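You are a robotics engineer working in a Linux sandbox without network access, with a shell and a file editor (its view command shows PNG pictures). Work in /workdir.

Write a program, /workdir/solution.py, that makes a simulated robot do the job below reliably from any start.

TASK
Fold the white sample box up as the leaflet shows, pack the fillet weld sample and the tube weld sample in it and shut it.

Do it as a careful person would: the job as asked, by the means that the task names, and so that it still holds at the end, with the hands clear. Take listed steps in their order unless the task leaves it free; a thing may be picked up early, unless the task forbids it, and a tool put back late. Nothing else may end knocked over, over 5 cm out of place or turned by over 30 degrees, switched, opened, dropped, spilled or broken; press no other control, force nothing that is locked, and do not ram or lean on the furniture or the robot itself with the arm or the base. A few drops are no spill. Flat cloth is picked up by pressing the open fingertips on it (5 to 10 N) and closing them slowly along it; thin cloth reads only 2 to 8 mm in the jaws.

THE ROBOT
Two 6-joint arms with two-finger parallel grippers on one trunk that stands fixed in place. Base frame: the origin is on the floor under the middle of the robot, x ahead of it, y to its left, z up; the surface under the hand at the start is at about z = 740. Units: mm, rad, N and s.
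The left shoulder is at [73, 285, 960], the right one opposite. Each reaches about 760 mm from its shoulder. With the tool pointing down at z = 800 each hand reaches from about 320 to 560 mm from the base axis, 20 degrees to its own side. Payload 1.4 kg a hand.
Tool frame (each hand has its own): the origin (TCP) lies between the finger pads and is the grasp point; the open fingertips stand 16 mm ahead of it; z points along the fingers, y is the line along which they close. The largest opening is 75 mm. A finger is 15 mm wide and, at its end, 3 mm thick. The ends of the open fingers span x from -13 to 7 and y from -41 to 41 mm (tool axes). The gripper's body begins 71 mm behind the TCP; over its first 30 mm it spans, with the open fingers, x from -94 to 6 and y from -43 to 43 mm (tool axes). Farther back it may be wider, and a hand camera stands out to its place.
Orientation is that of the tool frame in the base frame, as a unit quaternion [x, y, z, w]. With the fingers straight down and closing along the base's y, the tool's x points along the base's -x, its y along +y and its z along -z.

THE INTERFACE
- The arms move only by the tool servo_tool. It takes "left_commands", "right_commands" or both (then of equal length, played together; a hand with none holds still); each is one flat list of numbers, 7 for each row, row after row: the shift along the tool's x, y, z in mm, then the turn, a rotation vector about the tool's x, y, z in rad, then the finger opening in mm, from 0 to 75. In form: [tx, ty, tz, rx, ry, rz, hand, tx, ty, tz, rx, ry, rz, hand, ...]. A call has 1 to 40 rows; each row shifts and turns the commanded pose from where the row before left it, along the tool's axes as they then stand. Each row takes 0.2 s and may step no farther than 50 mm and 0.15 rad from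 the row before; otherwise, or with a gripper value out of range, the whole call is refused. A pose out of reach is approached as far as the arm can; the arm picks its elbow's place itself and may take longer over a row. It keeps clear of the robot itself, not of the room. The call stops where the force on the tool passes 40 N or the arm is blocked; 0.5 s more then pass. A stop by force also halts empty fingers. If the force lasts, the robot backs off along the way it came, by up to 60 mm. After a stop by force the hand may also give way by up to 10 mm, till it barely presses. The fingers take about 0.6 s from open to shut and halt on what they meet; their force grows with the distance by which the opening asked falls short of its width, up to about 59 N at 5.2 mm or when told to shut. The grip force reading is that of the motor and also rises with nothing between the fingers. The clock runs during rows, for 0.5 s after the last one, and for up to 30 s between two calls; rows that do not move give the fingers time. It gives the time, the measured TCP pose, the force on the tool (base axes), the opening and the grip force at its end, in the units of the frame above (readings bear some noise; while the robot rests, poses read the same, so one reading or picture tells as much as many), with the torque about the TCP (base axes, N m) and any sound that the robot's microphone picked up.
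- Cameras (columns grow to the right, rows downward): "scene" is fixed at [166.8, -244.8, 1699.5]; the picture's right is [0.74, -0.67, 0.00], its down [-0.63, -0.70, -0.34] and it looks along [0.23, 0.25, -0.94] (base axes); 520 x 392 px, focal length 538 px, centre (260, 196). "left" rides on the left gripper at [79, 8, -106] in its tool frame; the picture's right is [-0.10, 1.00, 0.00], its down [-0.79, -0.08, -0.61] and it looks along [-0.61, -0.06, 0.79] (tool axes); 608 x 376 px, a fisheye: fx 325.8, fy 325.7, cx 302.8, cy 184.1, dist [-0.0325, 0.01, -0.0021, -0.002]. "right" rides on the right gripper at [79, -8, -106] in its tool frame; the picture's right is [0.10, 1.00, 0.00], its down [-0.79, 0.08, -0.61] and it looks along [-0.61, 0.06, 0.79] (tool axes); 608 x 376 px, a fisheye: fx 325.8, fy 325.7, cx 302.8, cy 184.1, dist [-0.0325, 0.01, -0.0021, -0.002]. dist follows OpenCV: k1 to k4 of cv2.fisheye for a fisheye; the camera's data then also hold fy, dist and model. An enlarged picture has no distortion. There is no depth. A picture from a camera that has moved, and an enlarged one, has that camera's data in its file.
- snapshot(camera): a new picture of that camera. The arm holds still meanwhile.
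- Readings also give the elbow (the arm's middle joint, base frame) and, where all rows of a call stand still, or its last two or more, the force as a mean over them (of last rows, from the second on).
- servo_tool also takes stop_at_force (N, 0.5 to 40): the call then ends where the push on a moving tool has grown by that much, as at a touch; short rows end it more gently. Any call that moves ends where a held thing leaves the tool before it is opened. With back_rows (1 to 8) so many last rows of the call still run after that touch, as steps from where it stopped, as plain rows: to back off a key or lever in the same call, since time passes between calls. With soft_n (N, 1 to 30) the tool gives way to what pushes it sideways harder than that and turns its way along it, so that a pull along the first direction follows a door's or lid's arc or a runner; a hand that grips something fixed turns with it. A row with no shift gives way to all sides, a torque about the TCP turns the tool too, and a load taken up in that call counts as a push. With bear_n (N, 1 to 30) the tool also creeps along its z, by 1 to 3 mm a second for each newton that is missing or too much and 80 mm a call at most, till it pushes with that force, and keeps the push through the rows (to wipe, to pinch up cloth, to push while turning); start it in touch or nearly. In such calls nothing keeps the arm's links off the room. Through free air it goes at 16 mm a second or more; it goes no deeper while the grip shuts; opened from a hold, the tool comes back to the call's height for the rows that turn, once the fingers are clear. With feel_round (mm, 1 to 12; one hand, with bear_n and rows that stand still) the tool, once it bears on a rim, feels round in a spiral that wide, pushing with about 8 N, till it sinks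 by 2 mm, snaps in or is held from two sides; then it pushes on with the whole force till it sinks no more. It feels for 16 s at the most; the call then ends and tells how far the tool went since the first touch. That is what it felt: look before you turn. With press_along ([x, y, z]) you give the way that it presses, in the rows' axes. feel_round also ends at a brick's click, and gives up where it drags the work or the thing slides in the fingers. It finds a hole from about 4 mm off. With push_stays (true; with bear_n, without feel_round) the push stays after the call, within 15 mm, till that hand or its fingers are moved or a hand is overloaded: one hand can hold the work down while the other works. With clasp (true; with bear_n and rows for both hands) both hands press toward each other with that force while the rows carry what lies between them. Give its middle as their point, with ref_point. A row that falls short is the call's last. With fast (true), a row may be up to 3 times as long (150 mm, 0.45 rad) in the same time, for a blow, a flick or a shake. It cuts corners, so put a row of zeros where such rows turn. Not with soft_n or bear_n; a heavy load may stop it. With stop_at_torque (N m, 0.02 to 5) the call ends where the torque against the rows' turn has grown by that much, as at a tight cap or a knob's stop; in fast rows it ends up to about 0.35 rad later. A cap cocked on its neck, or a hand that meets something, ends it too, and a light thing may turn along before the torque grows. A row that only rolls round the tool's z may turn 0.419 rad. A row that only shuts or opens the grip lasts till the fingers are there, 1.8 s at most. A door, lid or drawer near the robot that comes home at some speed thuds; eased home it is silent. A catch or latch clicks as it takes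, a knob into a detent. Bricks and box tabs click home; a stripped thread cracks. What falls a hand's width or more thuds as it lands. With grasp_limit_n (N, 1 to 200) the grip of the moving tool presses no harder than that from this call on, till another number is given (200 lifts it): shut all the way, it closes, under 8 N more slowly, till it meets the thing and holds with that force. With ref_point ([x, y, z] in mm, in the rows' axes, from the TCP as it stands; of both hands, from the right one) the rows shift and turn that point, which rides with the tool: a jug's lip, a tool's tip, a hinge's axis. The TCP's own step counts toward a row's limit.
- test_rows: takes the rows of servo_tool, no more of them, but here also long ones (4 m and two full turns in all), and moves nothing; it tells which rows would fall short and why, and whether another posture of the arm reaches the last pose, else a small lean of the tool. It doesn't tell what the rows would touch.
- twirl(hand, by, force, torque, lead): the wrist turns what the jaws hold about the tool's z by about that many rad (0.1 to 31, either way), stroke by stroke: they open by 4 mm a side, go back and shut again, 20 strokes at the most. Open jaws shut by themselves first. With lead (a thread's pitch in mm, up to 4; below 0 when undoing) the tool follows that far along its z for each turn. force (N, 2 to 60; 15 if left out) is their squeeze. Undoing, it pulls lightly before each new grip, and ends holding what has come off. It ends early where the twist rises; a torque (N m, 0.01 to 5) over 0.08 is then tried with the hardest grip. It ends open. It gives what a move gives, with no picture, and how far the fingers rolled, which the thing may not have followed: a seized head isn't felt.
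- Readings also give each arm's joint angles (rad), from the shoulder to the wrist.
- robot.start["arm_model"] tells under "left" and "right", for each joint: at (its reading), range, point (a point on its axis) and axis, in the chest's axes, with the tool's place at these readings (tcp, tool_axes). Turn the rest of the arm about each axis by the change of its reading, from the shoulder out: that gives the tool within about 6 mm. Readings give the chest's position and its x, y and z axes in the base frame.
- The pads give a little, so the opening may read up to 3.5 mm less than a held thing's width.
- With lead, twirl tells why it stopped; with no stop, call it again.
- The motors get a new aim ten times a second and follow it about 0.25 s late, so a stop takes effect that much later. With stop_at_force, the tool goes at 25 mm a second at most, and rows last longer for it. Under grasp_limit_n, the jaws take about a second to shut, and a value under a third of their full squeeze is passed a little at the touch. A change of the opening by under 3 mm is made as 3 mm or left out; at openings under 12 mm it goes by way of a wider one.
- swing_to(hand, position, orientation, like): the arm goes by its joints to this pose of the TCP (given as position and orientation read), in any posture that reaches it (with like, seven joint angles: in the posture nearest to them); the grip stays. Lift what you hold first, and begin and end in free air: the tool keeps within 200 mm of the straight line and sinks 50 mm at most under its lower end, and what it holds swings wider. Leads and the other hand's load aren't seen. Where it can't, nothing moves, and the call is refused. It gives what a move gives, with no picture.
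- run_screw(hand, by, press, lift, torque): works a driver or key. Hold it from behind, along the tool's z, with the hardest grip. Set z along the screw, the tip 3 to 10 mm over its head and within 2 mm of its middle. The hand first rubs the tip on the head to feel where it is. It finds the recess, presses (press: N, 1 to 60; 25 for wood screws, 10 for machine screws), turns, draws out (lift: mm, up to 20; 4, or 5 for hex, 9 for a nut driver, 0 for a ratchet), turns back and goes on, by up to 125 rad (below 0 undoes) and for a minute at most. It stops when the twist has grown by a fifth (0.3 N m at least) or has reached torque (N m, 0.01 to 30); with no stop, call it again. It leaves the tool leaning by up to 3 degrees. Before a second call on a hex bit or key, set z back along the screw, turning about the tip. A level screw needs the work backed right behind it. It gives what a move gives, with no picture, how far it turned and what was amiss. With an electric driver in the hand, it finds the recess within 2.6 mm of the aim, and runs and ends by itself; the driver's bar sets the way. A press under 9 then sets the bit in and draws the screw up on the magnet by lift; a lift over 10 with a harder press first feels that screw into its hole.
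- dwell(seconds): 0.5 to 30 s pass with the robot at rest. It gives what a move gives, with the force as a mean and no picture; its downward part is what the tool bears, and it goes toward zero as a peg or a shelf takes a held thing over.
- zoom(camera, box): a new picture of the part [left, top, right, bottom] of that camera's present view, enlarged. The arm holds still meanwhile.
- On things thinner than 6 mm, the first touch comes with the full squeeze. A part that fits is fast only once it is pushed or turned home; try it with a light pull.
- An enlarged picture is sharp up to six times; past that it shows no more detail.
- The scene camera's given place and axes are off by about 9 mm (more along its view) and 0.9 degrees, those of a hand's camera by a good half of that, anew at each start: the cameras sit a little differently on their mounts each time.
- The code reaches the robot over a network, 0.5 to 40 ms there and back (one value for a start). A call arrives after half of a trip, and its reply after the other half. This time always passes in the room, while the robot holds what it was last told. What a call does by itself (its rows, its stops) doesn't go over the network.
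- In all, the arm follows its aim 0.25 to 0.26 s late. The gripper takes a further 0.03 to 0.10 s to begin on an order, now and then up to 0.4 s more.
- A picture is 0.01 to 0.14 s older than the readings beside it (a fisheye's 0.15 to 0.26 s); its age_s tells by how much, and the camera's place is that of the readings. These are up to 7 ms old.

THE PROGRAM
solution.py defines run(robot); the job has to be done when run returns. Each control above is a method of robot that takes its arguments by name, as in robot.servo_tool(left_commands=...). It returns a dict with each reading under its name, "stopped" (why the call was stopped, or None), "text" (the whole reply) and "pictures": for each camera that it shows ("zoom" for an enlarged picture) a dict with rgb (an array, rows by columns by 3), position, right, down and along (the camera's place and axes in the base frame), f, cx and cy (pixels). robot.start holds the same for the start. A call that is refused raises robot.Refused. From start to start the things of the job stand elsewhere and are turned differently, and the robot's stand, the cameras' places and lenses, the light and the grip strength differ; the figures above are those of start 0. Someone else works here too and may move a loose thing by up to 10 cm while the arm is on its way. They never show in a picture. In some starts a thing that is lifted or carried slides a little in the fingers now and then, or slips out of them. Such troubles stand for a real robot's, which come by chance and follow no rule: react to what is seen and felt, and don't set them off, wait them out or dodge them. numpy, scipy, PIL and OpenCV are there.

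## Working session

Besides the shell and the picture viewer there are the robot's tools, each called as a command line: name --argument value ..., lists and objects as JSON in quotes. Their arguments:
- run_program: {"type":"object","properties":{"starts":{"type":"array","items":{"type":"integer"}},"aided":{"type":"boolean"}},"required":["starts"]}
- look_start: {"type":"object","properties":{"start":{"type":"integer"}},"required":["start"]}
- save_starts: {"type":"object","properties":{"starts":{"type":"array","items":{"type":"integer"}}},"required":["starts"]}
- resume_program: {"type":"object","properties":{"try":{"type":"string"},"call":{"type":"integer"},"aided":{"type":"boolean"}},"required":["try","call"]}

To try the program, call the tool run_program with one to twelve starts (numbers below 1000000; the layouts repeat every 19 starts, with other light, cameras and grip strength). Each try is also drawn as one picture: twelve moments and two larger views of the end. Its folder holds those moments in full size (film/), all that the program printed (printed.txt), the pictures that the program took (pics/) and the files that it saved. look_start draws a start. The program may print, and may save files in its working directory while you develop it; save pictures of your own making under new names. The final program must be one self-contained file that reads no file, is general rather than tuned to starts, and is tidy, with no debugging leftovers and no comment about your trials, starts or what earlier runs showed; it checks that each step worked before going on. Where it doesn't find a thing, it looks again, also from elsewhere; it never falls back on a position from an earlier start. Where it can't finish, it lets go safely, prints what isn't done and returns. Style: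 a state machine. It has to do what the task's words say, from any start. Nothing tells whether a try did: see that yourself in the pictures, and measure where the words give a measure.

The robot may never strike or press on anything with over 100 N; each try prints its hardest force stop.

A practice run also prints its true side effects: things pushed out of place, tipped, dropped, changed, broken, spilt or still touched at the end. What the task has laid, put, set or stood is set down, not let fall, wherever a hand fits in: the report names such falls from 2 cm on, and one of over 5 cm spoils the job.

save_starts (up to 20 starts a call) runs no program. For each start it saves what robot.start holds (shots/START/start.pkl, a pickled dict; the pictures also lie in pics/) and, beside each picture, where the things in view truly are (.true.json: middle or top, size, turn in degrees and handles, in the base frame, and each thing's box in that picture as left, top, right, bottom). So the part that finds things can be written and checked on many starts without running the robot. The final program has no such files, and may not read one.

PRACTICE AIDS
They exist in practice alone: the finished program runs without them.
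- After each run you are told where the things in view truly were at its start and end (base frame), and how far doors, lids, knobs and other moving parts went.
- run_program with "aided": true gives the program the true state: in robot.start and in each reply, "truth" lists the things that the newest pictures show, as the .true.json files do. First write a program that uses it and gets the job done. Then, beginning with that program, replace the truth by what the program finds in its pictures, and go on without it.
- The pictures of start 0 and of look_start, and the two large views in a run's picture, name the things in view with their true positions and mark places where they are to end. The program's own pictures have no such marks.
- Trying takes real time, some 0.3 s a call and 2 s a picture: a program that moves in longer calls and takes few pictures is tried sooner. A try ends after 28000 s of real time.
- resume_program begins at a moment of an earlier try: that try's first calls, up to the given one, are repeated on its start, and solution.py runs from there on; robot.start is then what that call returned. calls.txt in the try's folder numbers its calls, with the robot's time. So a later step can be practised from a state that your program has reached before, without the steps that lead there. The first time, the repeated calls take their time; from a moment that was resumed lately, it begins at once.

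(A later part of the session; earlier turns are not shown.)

```bash
cd /workdir && wc -l src/*.py && for f in src/[a-y]_*.py; do echo "=== $f"; head -12 $f; done
```

```text
   130 src/a_base.py
   185 src/b_rig.py
    88 src/c_model.py
   235 src/d_fit.py
   201 src/dev.py
   127 src/e_table.py
   391 src/e_world.py
   128 src/f_plan.py
   616 src/g_crew.py
   303 src/h_strokes.py
   152 src/i_pack.py
   111 src/j_steps.py
   248 src/k_task.py
     9 src/l_run.py
  2924 total
=== src/a_base.py
import collections
import contextlib
import copy
import itertools
import math
import re
import numpy as np
import cv2
from scipy import ndimage
from scipy.spatial.transform import Rotation

LENGTHWISE, CROSSWISE, UP = np.eye(3)
=== src/b_rig.py


HANDS = ('left', 'right')
# How far each joint comes to rest behind its command, going down and going up.
LAG_LOW = np.radians([-0.22, -0.75, -0.75, -0.15, -0.25, -0.45])
LAG_HIGH = np.radians([0.22, 0.75, 0.30, 0.45, 0.25, 0.45])
LAG_GAIN = 4.0
STIFFNESS = np.array([80.0, 80.0, 80.0, 10.0, 10.0, 10.0]) * 1000  # N mm / rad
MOST_OFFSET = 108.0  # A command much farther than this from the hand counts as blocked.
TIP = np.array([-1.5, 0.0, 16.5])
NO_PUSH = np.zeros(3)

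=== src/c_model.py


TABLE = 740.0
CARD = 3.0


def mirrored(points):
    return [(-x, y) for x, y in points]


def flipped(points):
    return [(x, -y) for x, y in points]
=== src/d_fit.py


NAMES = list(PANELS)
CREASES = NAMES[1:]
SLOTS = [[(s * 24.0, -77.0), (s * 24.0, -72.4), (s * 60.8, -72.4), (s * 60.8, -77.0)] for s in (1, -1)]
TABS = [(-59.0, -26.0), (26.0, 59.0)]
PLATFORM = np.array([[-100.0, -450.0, 823.0], [164.0, 450.0, 865.0]])
WOOD_TONE = -0.56
CUBE = np.array(list(itertools.product((-1.0, 1.0), repeat=3)))


def anticlockwise(points):
=== src/e_table.py


CELL = 10.0
VOXELS = np.stack(np.meshgrid(np.arange(150, 861, CELL), np.arange(-640, 641, CELL), TABLE + np.arange(0, 301, 25), indexing='ij'), -1)


def on_table(x, y, degrees, height=0.0):
    return pose(about(UP, degrees), (x, y, height))


class Kind:
    """A kind of weld sample: its size, the height of the face that shows, how thick it is where it is gripped, and how far over the table."""
=== src/e_world.py


# The filter's state: the box, its creases, the scene camera's error and, for each arm, its errors.
BOX, ANGLES, SCENE = slice(0, 3), slice(3, 17), slice(17, 23)
ARM = {'left': 23, 'right': 51}
OFFSET, SAG, FOOT, MOUNT, PLAY = 0, 6, 10, 16, 22
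ARM_SIGMA = np.array([0.02, 0.02, 0.02, 0.04, 0.03, 0.03] + [0.002, 0.002, 0.015, 0.01] + [4.0] * 3 + [0.012] * 3
                     + [3.5] * 3 + [0.006] * 3 + [0.0035, 0.003, 0.003, 0.009, 0.006, 0.006])
SCENE_SIGMA = np.array([8.0, 8.0, 18.0, 0.012, 0.012, 0.012])
TABLE_MIDDLE = np.array([420.0, 40.0])
TIP_CORNER = np.array([6.0, 38.8, 16.0])
SHOVE = (40.0, 15.0)  # mm, degrees
=== src/f_plan.py


# Balls (x, y, z, radius) round one finger and round the gripper in the tool frame, and round the wrist at its knuckle.
FINGER_BALLS = np.array([(7, -9, 4, 5), (-4, 9, -3, 10), (0, 20, -58, 8), (-36, 16, -46, 9), (-58, 28, -78, 7)], float)
GRIPPER_BALLS = np.array([(x, s * y, z, r) for x, y, z, r in ((-15, 43, -94, 11), (-51, 33, -101, 8), (-98, 30, -74, 11))
                          for s in (1, -1)] + [(-44, 0, -152, 30), (-54, 11, -159, 35), (88, 3, -129, 13), (40, 0, -116, 11)], float)
WRIST_BALLS = np.array([(73, 0, 0, 36), (53, 0, -43, 30), (8, 0, -64, 50)], float)
FOREARM_STOPS, UPPER_ARM_STOPS = np.array([0.2, 0.4, 0.6, 0.8, 1.0]), np.array([0.18, 0.36, 0.54])
RADII = np.concatenate([FINGER_BALLS[:, 3], FINGER_BALLS[:, 3], GRIPPER_BALLS[:, 3], WRIST_BALLS[:, 3], [33, 33, 33, 35, 42, 38, 38, 38]])
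PAST_FINGERS, WRIST_TO_ELBOW, TO_ELBOW = slice(2 * len(FINGER_BALLS), None), slice(-13, -3), slice(-3)
LENS = np.array([82.0, 0.0, -116.0])
AMPLE, TRUNK_MARGIN = 25.0, 12.0
=== src/g_crew.py


OTHER = {'left': 'right', 'right': 'left'}
STANDBY = {h: pose(aim(-UP, [0, 1, 0]), [290, 330 * SIDE[h], 950]) for h in HANDS}
LOOKOUTS = {h: [pose(about(CROSSWISE, -tilt) @ aim(-UP, CROSSWISE), (x, y * SIDE[h], z))
                for x, y, z, tilt in ((290, 330, 990, 0), (320, 130, 990, 0), (400, 260, 1060, 22))] for h in HANDS}
VIEW_DISTANCE = 125.0
HOLD_FORCE, DRAG_FORCE, TABLE_GRIP = 23.0, 8.0, 0.42
GUIDE_GAIN = np.array([0.12, 0.12, 0.35])  # N / mm
EASY, DRAG_COST = 20.0, 5.0
BETWEEN_ARMS = np.array([380.0, 0.0])
PLACES = np.array([(x, y, math.radians(yaw)) for x in range(300, 501, 25) for y in range(-175, 246, 35) for yaw in range(-60, 61, 15)])
=== src/h_strokes.py


CREASE_MOMENT, EAR_MOMENT = 200.0, 75.0  # N mm


def grips(out, leans=((0, 0.0),), slants=((0, 0.0),)):
    """Hands and orientations that close along out: hand, R, the finger on that side, cost.

    With a lean the fingertips lead against out; with a slant they lead sideways."""
    across = cross(out, UP)
    for hand in HANDS:
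        for finger in (1, -1):
=== src/i_pack.py


# Places (x, y, turn) in the box; the first two go together, and so do the last two.
BERTHS = [(0, -32, 0), (0, 40, 0), (-34, 8, 90), (34, 8, 90)]
STOWAGE = np.array([(-64, -62, 0), (64, 76, 60)])
CARRY_HEIGHT, SIGHT_HEIGHT, PICK_OPENING = 95.0, 85.0, 50.0


def grip(kind, finger, slant, lean=0.0, skew=0.0):
    """The tool's pose in a sample's frame, with the fingers' lowest corner just clear of what is under them."""
    R = about(UP, skew) @ about(LENGTHWISE, lean) @ about(CROSSWISE, slant) @ aim(-UP, finger * CROSSWISE)
    T = finger_at(np.zeros(3), R)
=== src/j_steps.py


def play(crew, job):
    stroke = crew.prepare(job)
    crew.perform(stroke.hand, stroke.ways)


def squash(crew, job):
    """Pinches an ear on its wall, unless the finger sticks on the way round it."""
    stroke = crew.prepare(job)
    hand, (near, arc, pinch, leave) = stroke.hand, stroke.phases
    crew.perform(hand, near)
=== src/k_task.py


MOST_TRIES = collections.defaultdict(lambda: 8, survey=7, inspect=150, pack=14)
MOST_MISHAPS = 5  # In a row.


class Task:
    """The state machine: each state is a method, and the next one follows from what was last seen."""

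    def __init__(self, crew):
        self.crew, self.world, self.rig = crew, crew.world, crew.rig
        self.tries, self.put_off = collections.Counter(), set()
=== src/l_run.py


def run(robot):
    task = Task(Crew(World(Rig(robot))))
    try:
        hindrance = task.run()
    finally:
        task.crew.retire()
    print(f'Not done: {", ".join(task.undone())}; {hindrance}.' if hindrance else 'The box is folded, packed and shut.')
```

```bash
cd /workdir && cat src/a_base.py src/k_task.py src/l_run.py; cat src/[a-y]_*.py | awk '{ if (length($0)>140) a++; if (length($0)>130) b++; if (length($0)>120) c++ } END {print a,b,c}'; cat mk.sh
```

```text
import collections
import contextlib
import copy
import itertools
import math
import re
import numpy as np
import cv2
from scipy import ndimage
from scipy.spatial.transform import Rotation

LENGTHWISE, CROSSWISE, UP = np.eye(3)


def unit(v):
    v = np.asarray(v, float)
    return v / np.linalg.norm(v)


def dot(a, b):
    return np.sum(a * b, -1)


def cross(a, b):
    a, b = np.asarray(a, float), np.asarray(b, float)
    return a[..., [1, 2, 0]] * b[..., [2, 0, 1]] - a[..., [2, 0, 1]] * b[..., [1, 2, 0]]


def level(azimuth):
    return np.stack([np.cos(azimuth), np.sin(azimuth), 0.0 * azimuth], -1)


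def tipped(out, angle):
    """Straight up, tipped toward out by an angle."""
    angle = np.asarray(angle)[..., None]
    return out * np.sin(angle) + UP * np.cos(angle)


def rot(vec):
    return cv2.Rodrigues(np.asarray(vec, float))[0]


def about(axis, degrees):
    return rot(np.asarray(axis, float) * math.radians(degrees))


def rotvec(R):
    return Rotation.from_matrix(R).as_rotvec()


def pose(R=None, p=(0, 0, 0)):
    T = np.eye(4)
    if R is not None:
        T[:3, :3] = R
    T[:3, 3] = p
    return T


def inv(T):
    return pose(T[:3, :3].T, -T[:3, :3].T @ T[:3, 3])


def apply(T, P):
    return np.asarray(P, float) @ T[:3, :3].T + T[:3, 3]


def aim(along, closing):
    """Tool orientation with the fingers along one direction, closing along the other."""
    z = unit(along)
    y = unit(np.asarray(closing, float) - z * np.dot(closing, z))
    return np.column_stack([cross(y, z), y, z])


def blend(A, B, s):
    turn = rotvec(A[:3, :3].T @ B[:3, :3])
    return pose(A[:3, :3] @ rot(s * turn), A[:3, 3] + s * (B[:3, 3] - A[:3, 3]))


def wrap(a):
    return (a + math.pi) % (2 * math.pi) - math.pi


SIDE = {'left': 1.0, 'right': -1.0}
JOINT_LOW = np.array([-2.583, -1.536, 0.035, -1.536, 0.035, -2.059])
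JOINT_HIGH = np.array([3.019, 2.059, 3.054, 1.536, 3.107, 2.059])
ROOT = np.array([60.0, 300.0, 960.0])
SHOULDER, UPPER_ARM, FOREARM, FOREARM_BEND, WRIST, HAND, CRANK = 20.0, 264.0, 252.25, 0.2402, 74.0, 166.35, 44.1


def joints_for(hand, T):
    """The six joint angles for tool poses, and how many mm of stretch the arm has left."""
    s, x, z = SIDE[hand], T[..., :3, 0], T[..., :3, 2]
    knuckle = T[..., :3, 3] - HAND * z - CRANK * x - ROOT * [1, s, 1]
    azimuth = np.arctan2(knuckle[..., 1], knuckle[..., 0])
    out, across = level(azimuth), level(azimuth + math.pi / 2)
    pitch = np.arctan2(dot(z, out), z[..., 2]) % (2 * math.pi)
    r = dot(knuckle, out) - SHOULDER - WRIST * np.sin(pitch)
    h = knuckle[..., 2] - WRIST * np.cos(pitch)
    d = np.hypot(r, h)
    bend = np.arccos(np.clip((d * d - UPPER_ARM ** 2 - FOREARM ** 2) / (2 * UPPER_ARM * FOREARM), -1, 1))
    shoulder = np.arctan2(r, h) - np.arctan2(FOREARM * np.sin(bend), UPPER_ARM + FOREARM * np.cos(bend))
    elbow = bend + FOREARM_BEND
    ahead = tipped(out, pitch + math.pi / 2)
    roll = np.arctan2(dot(x, cross(z, ahead)), dot(x, ahead))
    yaw = math.pi / 2 + s * np.arcsin(np.clip(dot(z, across), -1, 1))
    return np.stack([-s * azimuth, shoulder, elbow, pitch - shoulder - elbow, yaw, -s * roll], -1), UPPER_ARM + FOREARM - d


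def arm_at(hand, q):
    """For joint angles: the tool's pose, points on the six joint axes, and their directions."""
    s = SIDE[hand]
    out, across = level(-s * q[..., 0]), level(math.pi / 2 - s * q[..., 0])
    root = ROOT * [1, s, 1] + 0 * out
    shoulder = root + SHOULDER * out
    elbow = shoulder + UPPER_ARM * tipped(out, q[..., 1])
    wrist = elbow + FOREARM * tipped(out, q[..., 1] + q[..., 2] - FOREARM_BEND)
    pitch = q[..., 1:4].sum(-1)
    link, ahead = tipped(out, pitch), tipped(out, pitch + math.pi / 2)
    knuckle = wrist + WRIST * link
    z = link * np.sin(q[..., 4:5]) - s * across * np.cos(q[..., 4:5])
    x = ahead * np.cos(q[..., 5:]) - s * cross(z, ahead) * np.sin(q[..., 5:])
    T = np.zeros(q.shape[:-1] + (4, 4))
    T[..., :3, :] = np.stack([x, cross(z, x), z, knuckle + HAND * z + CRANK * x], -1)
    T[..., 3, 3] = 1
    return (T, np.stack([root, shoulder, elbow, wrist, knuckle, knuckle], -2),
            np.stack([-s * UP + 0 * out, across, across, across, -s * ahead, -s * z], -2))


def joint_axes(hand, T):
    return arm_at(hand, joints_for(hand, T)[0])[1:]


MOST_TRIES = collections.defaultdict(lambda: 8, survey=7, inspect=150, pack=14)
MOST_MISHAPS = 5  # In a row.


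class Task:
    """The state machine: each state is a method, and the next one follows from what was last seen."""

    def __init__(self, crew):
        self.crew, self.world, self.rig = crew, crew.world, crew.rig
        self.tries, self.put_off = collections.Counter(), set()
        self.locked, self.checked, self.failed_carries = False, False, 0

    def next_state(self):
        if not self.world.found:
            return self.survey,
        if self.world.unclear:
            return self.inspect,
        due = self.due()
        return next((state for state in due if state not in self.put_off), (self.survey,)) if due else None

    def due(self):
        """The states that could come next, in the leaflet's order."""
        world, angles = self.world, self.world.angles
        turned = angles['back'] + angles['lid']
        if turned > 172:
            return [] if self.checked else [(self.check_lid,)]
        if turned > 30:
            return [(self.shut_lid,)]
        if sides := self.sides_due():
            return sides
        ears = self.ears_due()
        if not self.locked:
            return ears + self.front_due() * all(state[1] in BACK_EARS for state in ears)
        if len(world.packed) < len(KINDS):
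            return ears + [(self.pack,) if world.loose else (self.survey,)]
        flaps = [(self.fold, flap) for flap, least in ((WINGS[0], 84), (WINGS[1], 84), (TUCK, 60))
                 if angles[flap.crease] < least - 2 * self.tries[self.fold, flap]]
        return ears + flaps or [(self.raise_lid,) if lid_corner(angles)[2] < 22 else (self.shut_lid,)]

    def sides_due(self):
        angles, states = self.world.angles, []
        for side in SIDES:
            bare = max(angles[ear] for ear in side.panels[1:]) < 20
            if angles[side.crease] < (88 - 2 * self.tries[self.fold_side, side] if bare else 65):
                states.append((self.fold_side, side))
        return states

    def ears_due(self):
        angles, states = self.world.angles, []
        for ear in BACK_EARS + FRONT_EARS * (not self.locked):
            if angles[ear.name] < 42:
                states.append((self.turn_ear, ear))
            elif angles[ear.name] < 87 - self.tries[self.squash_ear, ear]:
                states.append((self.squash_ear, ear))
        return states

    def front_due(self):
        angles = self.world.angles
        if angles['front'] < 15:
            return [(self.fold, FRONT)]
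        return [(self.nudge, side) for side in SIDES if angles[side.crease] < 85
                and self.tries[self.nudge, side] <= self.tries[self.roll_front,]] + [(self.roll_front,)]

    def survey(self):
        """Looks the table over with the fixed camera and with both hands, and the box from near by."""
        crew, world = self.crew, self.world
        crew.release()
        if self.tries[self.survey,] > 1 and not world.found:
            world.nudged(60.0, 20.0)
        for hand in HANDS:
            crew.withdraw(hand)
        self.glance('scene')
        for hand in HANDS:
            for T in LOOKOUTS[hand]:
                rows = crew.route(hand, T, 75.0)[1]
                if rows:
                    crew.follow(hand, rows)
                    self.glance(hand)
            if world.found:
                any(crew.looks(hand, here=False))
            self.glance('scene')
            crew.withdraw(hand)
        world.table.wall_in(np.array([ROOT * [1, SIDE[hand], 1] for hand in HANDS] + [T[:3, 3] for T in STANDBY.values()]))

    def glance(self, camera):
        self.world.look(camera)
        if self.world.found:
            self.world.spot(camera, survey=True)

    def inspect(self):
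        self.crew.inspect(self.crew.worker)
        if self.world.loose:
            self.world.spot(self.crew.worker)

    def fold(self, flap):
        start = self.world.angles[flap.crease]
        if math.radians(start) * flap.places[0][1] < 12:
            done = lift(self.crew, flap.lift_job())
        else:
            done = push(self.crew, flap.push_job(start))
        self.world.expect(flap.crease, rest_after(flap.top) if done else start, 30.0)
        if flap is FRONT:
            for crease in ('top', 'inner'):
                self.world.bent(crease, 2.0)
        return done

    def fold_side(self, side):
        if self.fold(side):
            for ear in side.panels[1:]:
                self.world.expect(ear, -25.0, 20.0)

    def nudge(self, side):
        play(self.crew, side.nudge_job(self.world.angles[side.crease]))
        self.world.bent(side.crease, 4.0)

    def turn_ear(self, ear):
        play(self.crew, ear.turn_job(self.world.angles))
        self.world.expect(ear.name, 60.0, 30.0)
        self.world.bent(ear.wall, 3.0)

    def squash_ear(self, ear):
        squash(self.crew, ear.squash_job(self.world.angles))
        self.world.expect(ear.name, 90.0, 30.0)
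        self.world.bent(ear.wall, 3.0)

    def roll_front(self):
        world, angles = self.world, self.world.angles
        self.locked = roll(self.crew, roll_job(angles['front'], angles['top'] + angles['inner']))
        if self.locked:
            for crease, angle in zip(ROLL, (90.0, 86.0, 94.0, 90.0, 90.0)):
                world.expect(crease, angle, 1.5)
        else:
            for crease, angle in zip(ROLL, (52.0, 45.0, 45.0)):
                world.expect(crease, angle, 30.0)
        for side in SIDES:
            world.expect(side.crease, *(89.5, 0.5) if self.locked else (angles[side.crease], 4.0))

    def pack(self):
        crew, world = self.crew, self.world
        crew.release()
        thing = min(world.loose[:len(KINDS) - len(world.packed)], key=lambda thing: KINDS.index(thing.kind))
        if world.in_box(thing):
            return self.stow(thing)
        plan = plan_carry(crew, thing)
        if (not plan or self.failed_carries > 1) and (place := packing_place(crew, thing)) is not None:
            self.failed_carries = 0
            crew.shunt(place)
        elif plan:
            self.fetch(thing, plan)
        else:
            raise NoRoom(f'no hand can pack the {thing.kind.name}')

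    def stow(self, thing):
        """Makes sure of a sample that has slipped from the fingers into the box, and slides it clear of the walls."""
        crew, world = self.crew, self.world
        seen = sight(crew, crew.nearer_hand(), thing)
        world.loose = [other for other in world.loose if not world.in_box(other)]
        if seen and world.in_box(seen) and not world.counted(seen):
            inside = seen.moved(inv(world.box))
            if np.linalg.norm(crowding(inside)) < 1 or self.tries[self.pack,] == MOST_TRIES['pack']:
                world.packed.append(inside)
            else:
                play(crew, slide_job(inside))
                crew.release()
                seek(crew, crew.worker, world.box[:3, 3])

    def fetch(self, thing, plan):
        crew, world, hand = self.crew, self.world, plan.hand
        crew.withdraw(OTHER[hand])
        crew.travel(hand, hovering(thing.T @ plan.pick, SIGHT_HEIGHT), PICK_OPENING)
        there, seen = self.rig.goal[hand], sight(crew, hand, thing)
        if seen and np.linalg.norm(Sample(thing.kind, seen.T).points() - thing.points(), axis=1).max() > 25:
            return
        world.loose = [other for other in world.loose if other.distance(seen or thing) > 1]
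        if seen is None:
            return
        if self.rig.goal[hand] is not there:
            crew.travel(hand, hovering(seen.T @ plan.pick, SIGHT_HEIGHT), PICK_OPENING)
        self.failed_carries += 1
        if carry(crew, seen, plan):
            self.failed_carries = 0
            world.packed.append(Sample(seen.kind, plan.berth))
            lying = sight(crew, hand, world.packed[-1].moved(world.box))
            if lying and lying.distance(world.packed[-1].moved(world.box)) < 40:
                world.packed[-1].T = inv(world.box) @ lying.T
        else:
            seek(crew, hand, world.tool(hand)[:3, 3] * [1, 1, 0] + TABLE * UP)

    def raise_lid(self):
        lift(self.crew, raise_job())
        for crease in ('back', 'lid'):
            self.world.expect(crease, 5.0, 30.0)

    def shut_lid(self):
        crew, world = self.crew, self.world
        world.gaping = False
        inside = shut(crew, close_job(world.angles['back'], world.angles['lid']))
        for crease in LID_PANELS[2:]:
            world.expect(crease, 88.0 if inside else world.angles[crease], 1.5)
        world.nudged(10.0, 3.0)
        for crease in ('back', 'lid'):
            world.expect(crease, 90.0 if inside else 50.0, 100.0)
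        for hand in (crew.worker, OTHER[crew.worker]):
            crew.withdraw(hand)
        world.look('scene')

    def check_lid(self):
        """Looks down on the box from two places: an open one has much the same outline, but shows the samples."""
        crew, world, clear = self.crew, self.world, 0
        crew.worker = crew.nearer_hand()
        for fits in crew.looks(crew.worker, apply(world.box, RIM * UP), here=False):
            if any(world.in_box(thing) for thing in world.spot(crew.worker)):
                world.gaping = True
                for crease in ('back', 'lid'):
                    world.expect(crease, 20.0, 100.0)
                break
            if (clear := clear + fits) == 2:
                break
        self.checked = clear > 0 and not world.gaping and world.angles['back'] + world.angles['lid'] > 172

    def undone(self):
        parts = (('folding the box', self.locked), ('packing the samples', len(self.world.packed) == len(KINDS)), ('shutting the lid', self.checked))
        return [part for part, done in parts if not done]

    def run(self):
        """Goes from state to state; returns what kept it from finishing, or None."""
        mishaps = []
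        while state := self.next_state():
            action, *things = state
            name = action.__name__
            self.tries[state] += 1
            if self.tries[state] > MOST_TRIES[name] or len(mishaps) > MOST_MISHAPS:
                return f'{name.replace("_", " ")} failed' + ''.join(f' ({mishap})' for mishap in mishaps[-1:])
            try:
                action(*things)
                self.crew.worked = []
                if name != 'inspect':
                    mishaps, self.put_off = [], set()
            except NoRoom as trouble:
                mishaps.append(trouble)
                self.tries[state] -= 1
                self.put_off.add(state)
            except (Trouble, self.rig.robot.Refused, ValueError) as trouble:
                mishaps.append(trouble)
                self.crew.back_off()
        return None


def run(robot):
    task = Task(Crew(World(Rig(robot))))
    try:
        hindrance = task.run()
    finally:
        task.crew.retire()
    print(f'Not done: {", ".join(task.undone())}; {hindrance}.' if hindrance else 'The box is folded, packed and shut.')
15 60 116
#!/bin/bash
cd /workdir; cat src/[a-y]_*.py src/dev.py "$@" > solution.py; echo "run = guard(run)" >> solution.py; python3 -c "import ast;ast.parse(open('solution.py').read())"
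```

```bash
cd /workdir && cp -r src src_bak_124 && grep -n '.\{131,\}' src/[a-y]_*.py | cut -c1-200; for f in b_rig c_model d_fit e_table e_world f_plan g_crew h_strokes i_pack j_steps; do echo "== $f: $(grep -E '^(class|def) ' src/$f.py | sed -E 's/^(class|def) ([A-Za-z_]+).*/\2/' | tr '\n' ' ')"; done
```

```text
src/b_rig.py:156:            rows += [Way(blend(last.T, way.T, s), last.opening + s * (opening - last.opening), last.push + s * (way.push - last.push),
src/c_model.py:21:WING_SHAPE = [(72.0, 145.2), (82.0, 147.2), (92.0, 153.7), (102.0, 165.0), (112.0, 180.0), (122.3, 200.0), (122.3, 266.0), (72.0, 285.5)]
src/d_fit.py:131:        tone, bright = (np.median(image[woody]) for image in (blue - red, red)) if woody.sum() > 500 else (WOOD_TONE, math.log(120))
src/d_fit.py:168:        weight = np.minimum(1.0, length) * np.where(backed, np.clip(cut_width / 1.5 - 0.5, 0, 1), sample(self.card, uv - 3 * normal))
src/d_fit.py:193:        drop = self.sign[:, None] * (pale[:, :-3] - pale[:, 3:]) + 0.25 * self.shaded[:, None] * np.maximum(light[:, 3:] - light[:, :-3], 0)
src/e_table.py:4:VOXELS = np.stack(np.meshgrid(np.arange(150, 861, CELL), np.arange(-640, 641, CELL), TABLE + np.arange(0, 301, 25), indexing='ij'), -1)
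src/e_table.py:12:    """A kind of weld sample: its size, the height of the face that shows, how thick it is where it is gripped, and how far over the table."""
src/e_table.py:15:        self.name, self.size, self.thickness, self.clearance, self.blots = name, np.array(size, float), thickness, clearance, blots
src/e_world.py:13:SOUGHT_TOGETHER = [[(crease,)] for crease in CREASES[:6]] + [[('front',), ('top', 'inner')], [('back',), ('lid',)]] + [[(crease,)] for crease in CREASES[-3:]]
src/e_world.py:123:        return any(old.moved(self.box).distance(thing) < 32 or (old.kind is thing.kind and self.in_box(thing)) for old in self.packed)
src/e_world.py:139:        """What it costs to slide the box to these places close by other things; infinite where it would meet one or leave the table."""
src/e_world.py:261:            faces = [apply(T, np.pad(outline, ((0, 0), (0, 1)))) for outline, T in zip(OUTLINES, panel_poses(self.angles).values())]
src/e_world.py:264:            for _, *place in best_places(view, self.camera(view, prior.x)[0], card, faces, prior.x[:2], 110 + 2 * spread, turns, 5.0, 25)[:4]:
src/f_plan.py:6:                          for s in (1, -1)] + [(-44, 0, -152, 30), (-54, 11, -159, 35), (88, 3, -129, 13), (40, 0, -116, 11)], float)
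src/f_plan.py:9:RADII = np.concatenate([FINGER_BALLS[:, 3], FINGER_BALLS[:, 3], GRIPPER_BALLS[:, 3], WRIST_BALLS[:, 3], [33, 33, 33, 35, 42, 38, 38, 38]])
src/f_plan.py:24:                           wrist + FOREARM_STOPS[:, None] * (elbow - wrist), elbow + UPPER_ARM_STOPS[:, None] * (shoulder - elbow)], -2)
src/f_plan.py:100:                                       (MOST_OFFSET + 35 - offset) / 2, np.where(T[:, 2, :3] @ TIP + T[:, 2, 3] > TABLE - 3, np.inf, 0),
src/g_crew.py:12:PLACES = np.array([(x, y, math.radians(yaw)) for x in range(300, 501, 25) for y in range(-175, 246, 35) for yaw in range(-60, 61, 15)])
src/g_crew.py:16:FINGER_END = np.array([(x, y, z) for z, back, thick in ((16, -13, 3.2), (-8, -24, 9), (-24, -39, 16)) for x in (back, 7) for y in (0, thick)], float)
src/g_crew.py:103:    """One way of doing a move: a hand, a cost, and its phases, lists of stops in the box frame from above the work to clear of it."""
src/g_crew.py:136:    for wall, finger, along, (slant, cost) in itertools.product(walls, (1, -1), alongs, both_ways((14, 0.5), (28, 1.5), (42, 3.5))):
src/g_crew.py:187:        return apply(world.box, np.vstack([card_points({**world.angles, **changes}, but)] + [thing.points() for thing in world.packed]))
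src/g_crew.py:199:        """What it costs to do a job with the box at these places: near the robot's platform, or where it was tried time and again."""
src/g_crew.py:201:        return 6 * np.maximum(tried - 1, 0) + np.array([tightness(platform_gap(apply(box_pose(place), swept)) + 5) for place in places])
src/g_crew.py:215:            poses.room = np.minimum(poses.room, Poses(self.world, hand, self.world.box @ pose(p=shift) @ T[keep], 0.0, NO_PUSH).room + 4)
src/g_crew.py:240:                total = own + cost + twist + job.touchy * twist ** 2 + tightness(np.minimum(held.room, held.gap_from(poses)), job.margin)
src/g_crew.py:242:                    total += (4 + 12 * (style == stroke.style)) * np.exp(-np.linalg.norm((T - refused) * [60, 60, 60, 1], axis=(1, 2)) / 80)
src/g_crew.py:259:            own = np.minimum(own, self.price(job, stroke) + tightness(arm_room(world, stroke.hand, T.reshape(-1, 4, 4)).reshape(T.shape[:2]).min(1)))
src/g_crew.py:316:                later = Poses(world, hand, pose(p=part * shift) @ poses.T, 0.0, -DRAG_FORCE * UP + TABLE_GRIP * DRAG_FORCE * unit(shift))
src/g_crew.py:349:        return Poses(self.world, hand, self.world.tool(hand, self.rig.goal[hand])[None], self.rig.opening[hand], self.rig.push[hand])
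src/g_crew.py:362:            poses = Poses(self.world, hand, path, np.maximum(opening, self.rig.opening[hand] * (np.arange(len(path)) < 5)), NO_PUSH)
src/g_crew.py:404:        cost += tightness(np.minimum.reduce([poses.gap_to(self.card()), poses.gap_to(world.clutter), poses.gap_from(self.standing(OTHER[hand]))]))
src/g_crew.py:407:            if len(tried) < 24 and all(np.linalg.norm(lenses[k] - eye) > gap for group, gap in ((eyes, 80), (tried, 45)) for eye in group):
src/g_crew.py:457:        if remoteness(world.belief.x[BOX], before[BOX]) > 25 or np.abs(world.belief.x[ANGLES] - before[ANGLES]).max() > 12 or self.hold is not hold:
src/g_crew.py:495:                rows = rig.track(hand, [Way(rig.at[hand], opening, pace=8), Way(world.reading_for(hand, hovering(T, rise, along)), pace=10)])
src/g_crew.py:496:                if min(spare_reach(hand, row.T) for row in rows) >= 2 and rig.could_play({hand: rows}) and not rig.play({hand: rows}):
src/g_crew.py:543:                if min(spare_reach(stroke.hand, row.T) for row in rows) > 3 and self.rig.could_play(self.with_hold(stroke.hand, rows)):
src/g_crew.py:585:        """Takes a flap's edge on from the first of these stops, pushing harder along its arc where it lags; False if it slips off."""
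src/h_strokes.py:47:        return Job(strokes, pressing(self.spots), self.panels, [{self.crease: angle} for angle in np.arange(self.top, 0, -25)], touchy)
src/h_strokes.py:68:            walk = [flat(-1, 0, 2.5, -2.5), flat(-2, 0, firm, -2), flat(-2, 3, firm, 0, slant=10), flat(-2, 6, firm, first, slant=21),
src/h_strokes.py:70:            rise, *others = self.carry(length, math.degrees(17 / length), 4.0, lambda *stop: way(*stop, yaw=-2, lean=11, slant=21))
src/h_strokes.py:94:            push = strength * self.turned(angle, -squeeze, turn) - force * UP - np.interp(force, (0, 8, 14), (0, 1.6, 5)) * self.out
src/h_strokes.py:175:            leave = [way(a, gap, pace=10) for a, gap in ((150, 0), (125, 0), (100, 3))] + [way(84, 13, 0, rise, 10, 16) for rise in (0, 50)]
src/h_strokes.py:176:            strokes.append(Stroke(hand, cost + max(overhang - 13, 0) / 2, [way(start, 12, rise=50), way(start, 12, pace=12)] + arc[:2], arc[2:],
src/h_strokes.py:183:              [(-s * x, y, abs(y) / 40) for x in (5, 35) for y in (-60, -30, 0, 30, 60)], (14, 18, 22, 26)) for name, s in (('+', 1), ('-', -1))]
src/h_strokes.py:184:FRONT = Flap('front', 80, [(0, 120.5, 0), (10, 120.5, 0.5), (-10, 120.5, 0.5)], [(x, y, 0.0) for x in (-25, 0, 25) for y in (-30, 10, 45)])
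src/h_strokes.py:187:TUCK = Flap('flap', 125, [(0, 48.5, 0), (36, 48.5, 0.3), (-36, 48.5, 0.3)], [(x, y, 0.0) for x in (-35, 0, 35) for y in (180, 195)])
src/h_strokes.py:207:            face = crease + FRONT.turned(inner, np.interp(inner, (105, 190, 250), (51, 48, 36)), -1.5 - np.interp(inner, (180, 270), (0, 6.7)))
src/h_strokes.py:223:        over += [bent(92, *stop) for stop in ((115, (3, 1)), (135, (2.5, 2.5)), (155, (1.5, 3.3)), (175, (0.3, 3.8))) if stop[0] > 100 + curl]
src/h_strokes.py:224:        down = [bent(90, *stop) for stop in ((192, (0, 4)), (205, (1, 4), 0), (220, (2, 3.5), 0), (235, (2.5, 3), 0), (250, (2.5, 2), 0))]
src/h_strokes.py:231:        strokes.append(Stroke(hand, cost, over, down, rock, seat, [seated(0, 13), way(-50, 28, 60.0), way(-50, 100, 66.0, pace=16)]))
src/h_strokes.py:265:        back = [way(top - 14, 156, 0, 1.5, 0, 12), way(top - 28, 156, pace=12), way(top - 30, 180, pace=12), way(top - 18, 195, pace=20)]
src/h_strokes.py:288:        up = [under(start, 0, 0, (0, 48, 50)), under(start, 0, 0, (0, 30, -2), 16), under(start, 0, 0, (0, 18, -4), 6), under(start, 0.8, 0.5, (0, 0, -4))]
src/h_strokes.py:292:            up = [Way(finger_at(apply(face, [0, 139.8 + reach, -off]), R), 0.0, pace=12) for reach, off in ((150, 45), (120, 20), (120, 4))]
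src/h_strokes.py:293:        up += [behind(*stop) for stop in ((78, 128, 1.3), (95, 118, 1.6), (110, 112, 1.6), (125, 105, 1.6), (140, 100, 1.6)) if stop[0] > back + lid + 8]
src/i_pack.py:24:    """A way to pack a sample: the hand, its grip in the sample's frame, its pose in the box frame, and where the sample then lies."""
src/i_pack.py:36:    berths = [b for b in berths if np.linalg.norm(b.moved(world.box).points()[:, None, :2] - others[:, :2], axis=-1).min(initial=99) > 14]
src/i_pack.py:47:        stops = [Poses(world, hand, hovering(flat, h), wide, NO_PUSH) for h, wide in ((0, kind.thickness), (0, opening), (height, opening))]
src/i_pack.py:110:        ways = [way(top + 70 * UP), way(top + 8 * UP, pace=14), way(top, 7), way(top, 7, 3), way(top + shift, 7, 4), way(top + shift, 7, 4)]
src/k_task.py:224:        parts = (('folding the box', self.locked), ('packing the samples', len(self.world.packed) == len(KINDS)), ('shutting the lid', self.checked))
== b_rig: Trouble NoRoom NoWay Way turned_about tip_jacobian loaded spare_turn spare_reach Rig 
== c_model: mirrored flipped whole panel_poses Camera 
== d_fit: anticlockwise half_planes depth_inside edge_samples moved_by hidden_by_panels gripper_hulls arm_hulls trunk_hulls hull_mask sample View box_pose Edges best_places 
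== e_table: on_table Kind Sample steel_evidence spot_samples Table 
== e_world: skew joint_slip foot_error arm_truth Belief World fingertip 
== f_plan: arm_balls outside trunk_gap platform_gap arms_gap gripper_gap panel_points card_points arm_room Poses tightness 
== g_crew: finger_at against holding_turns hovering hover heading raised remoteness detours joint_path Stroke Holds pressing pinching Job Hold Crew 
== h_strokes: grips both_ways edge_squeeze Flap rest_after Ear roll_job on_lid lid_job raise_job lid_corner close_job tucking 
== i_pack: grip about_end Carry plan_carry packing_place sight seek crowding slide_job carry 
== j_steps: play squash take_round give_up push lift roll tuck shut 
```

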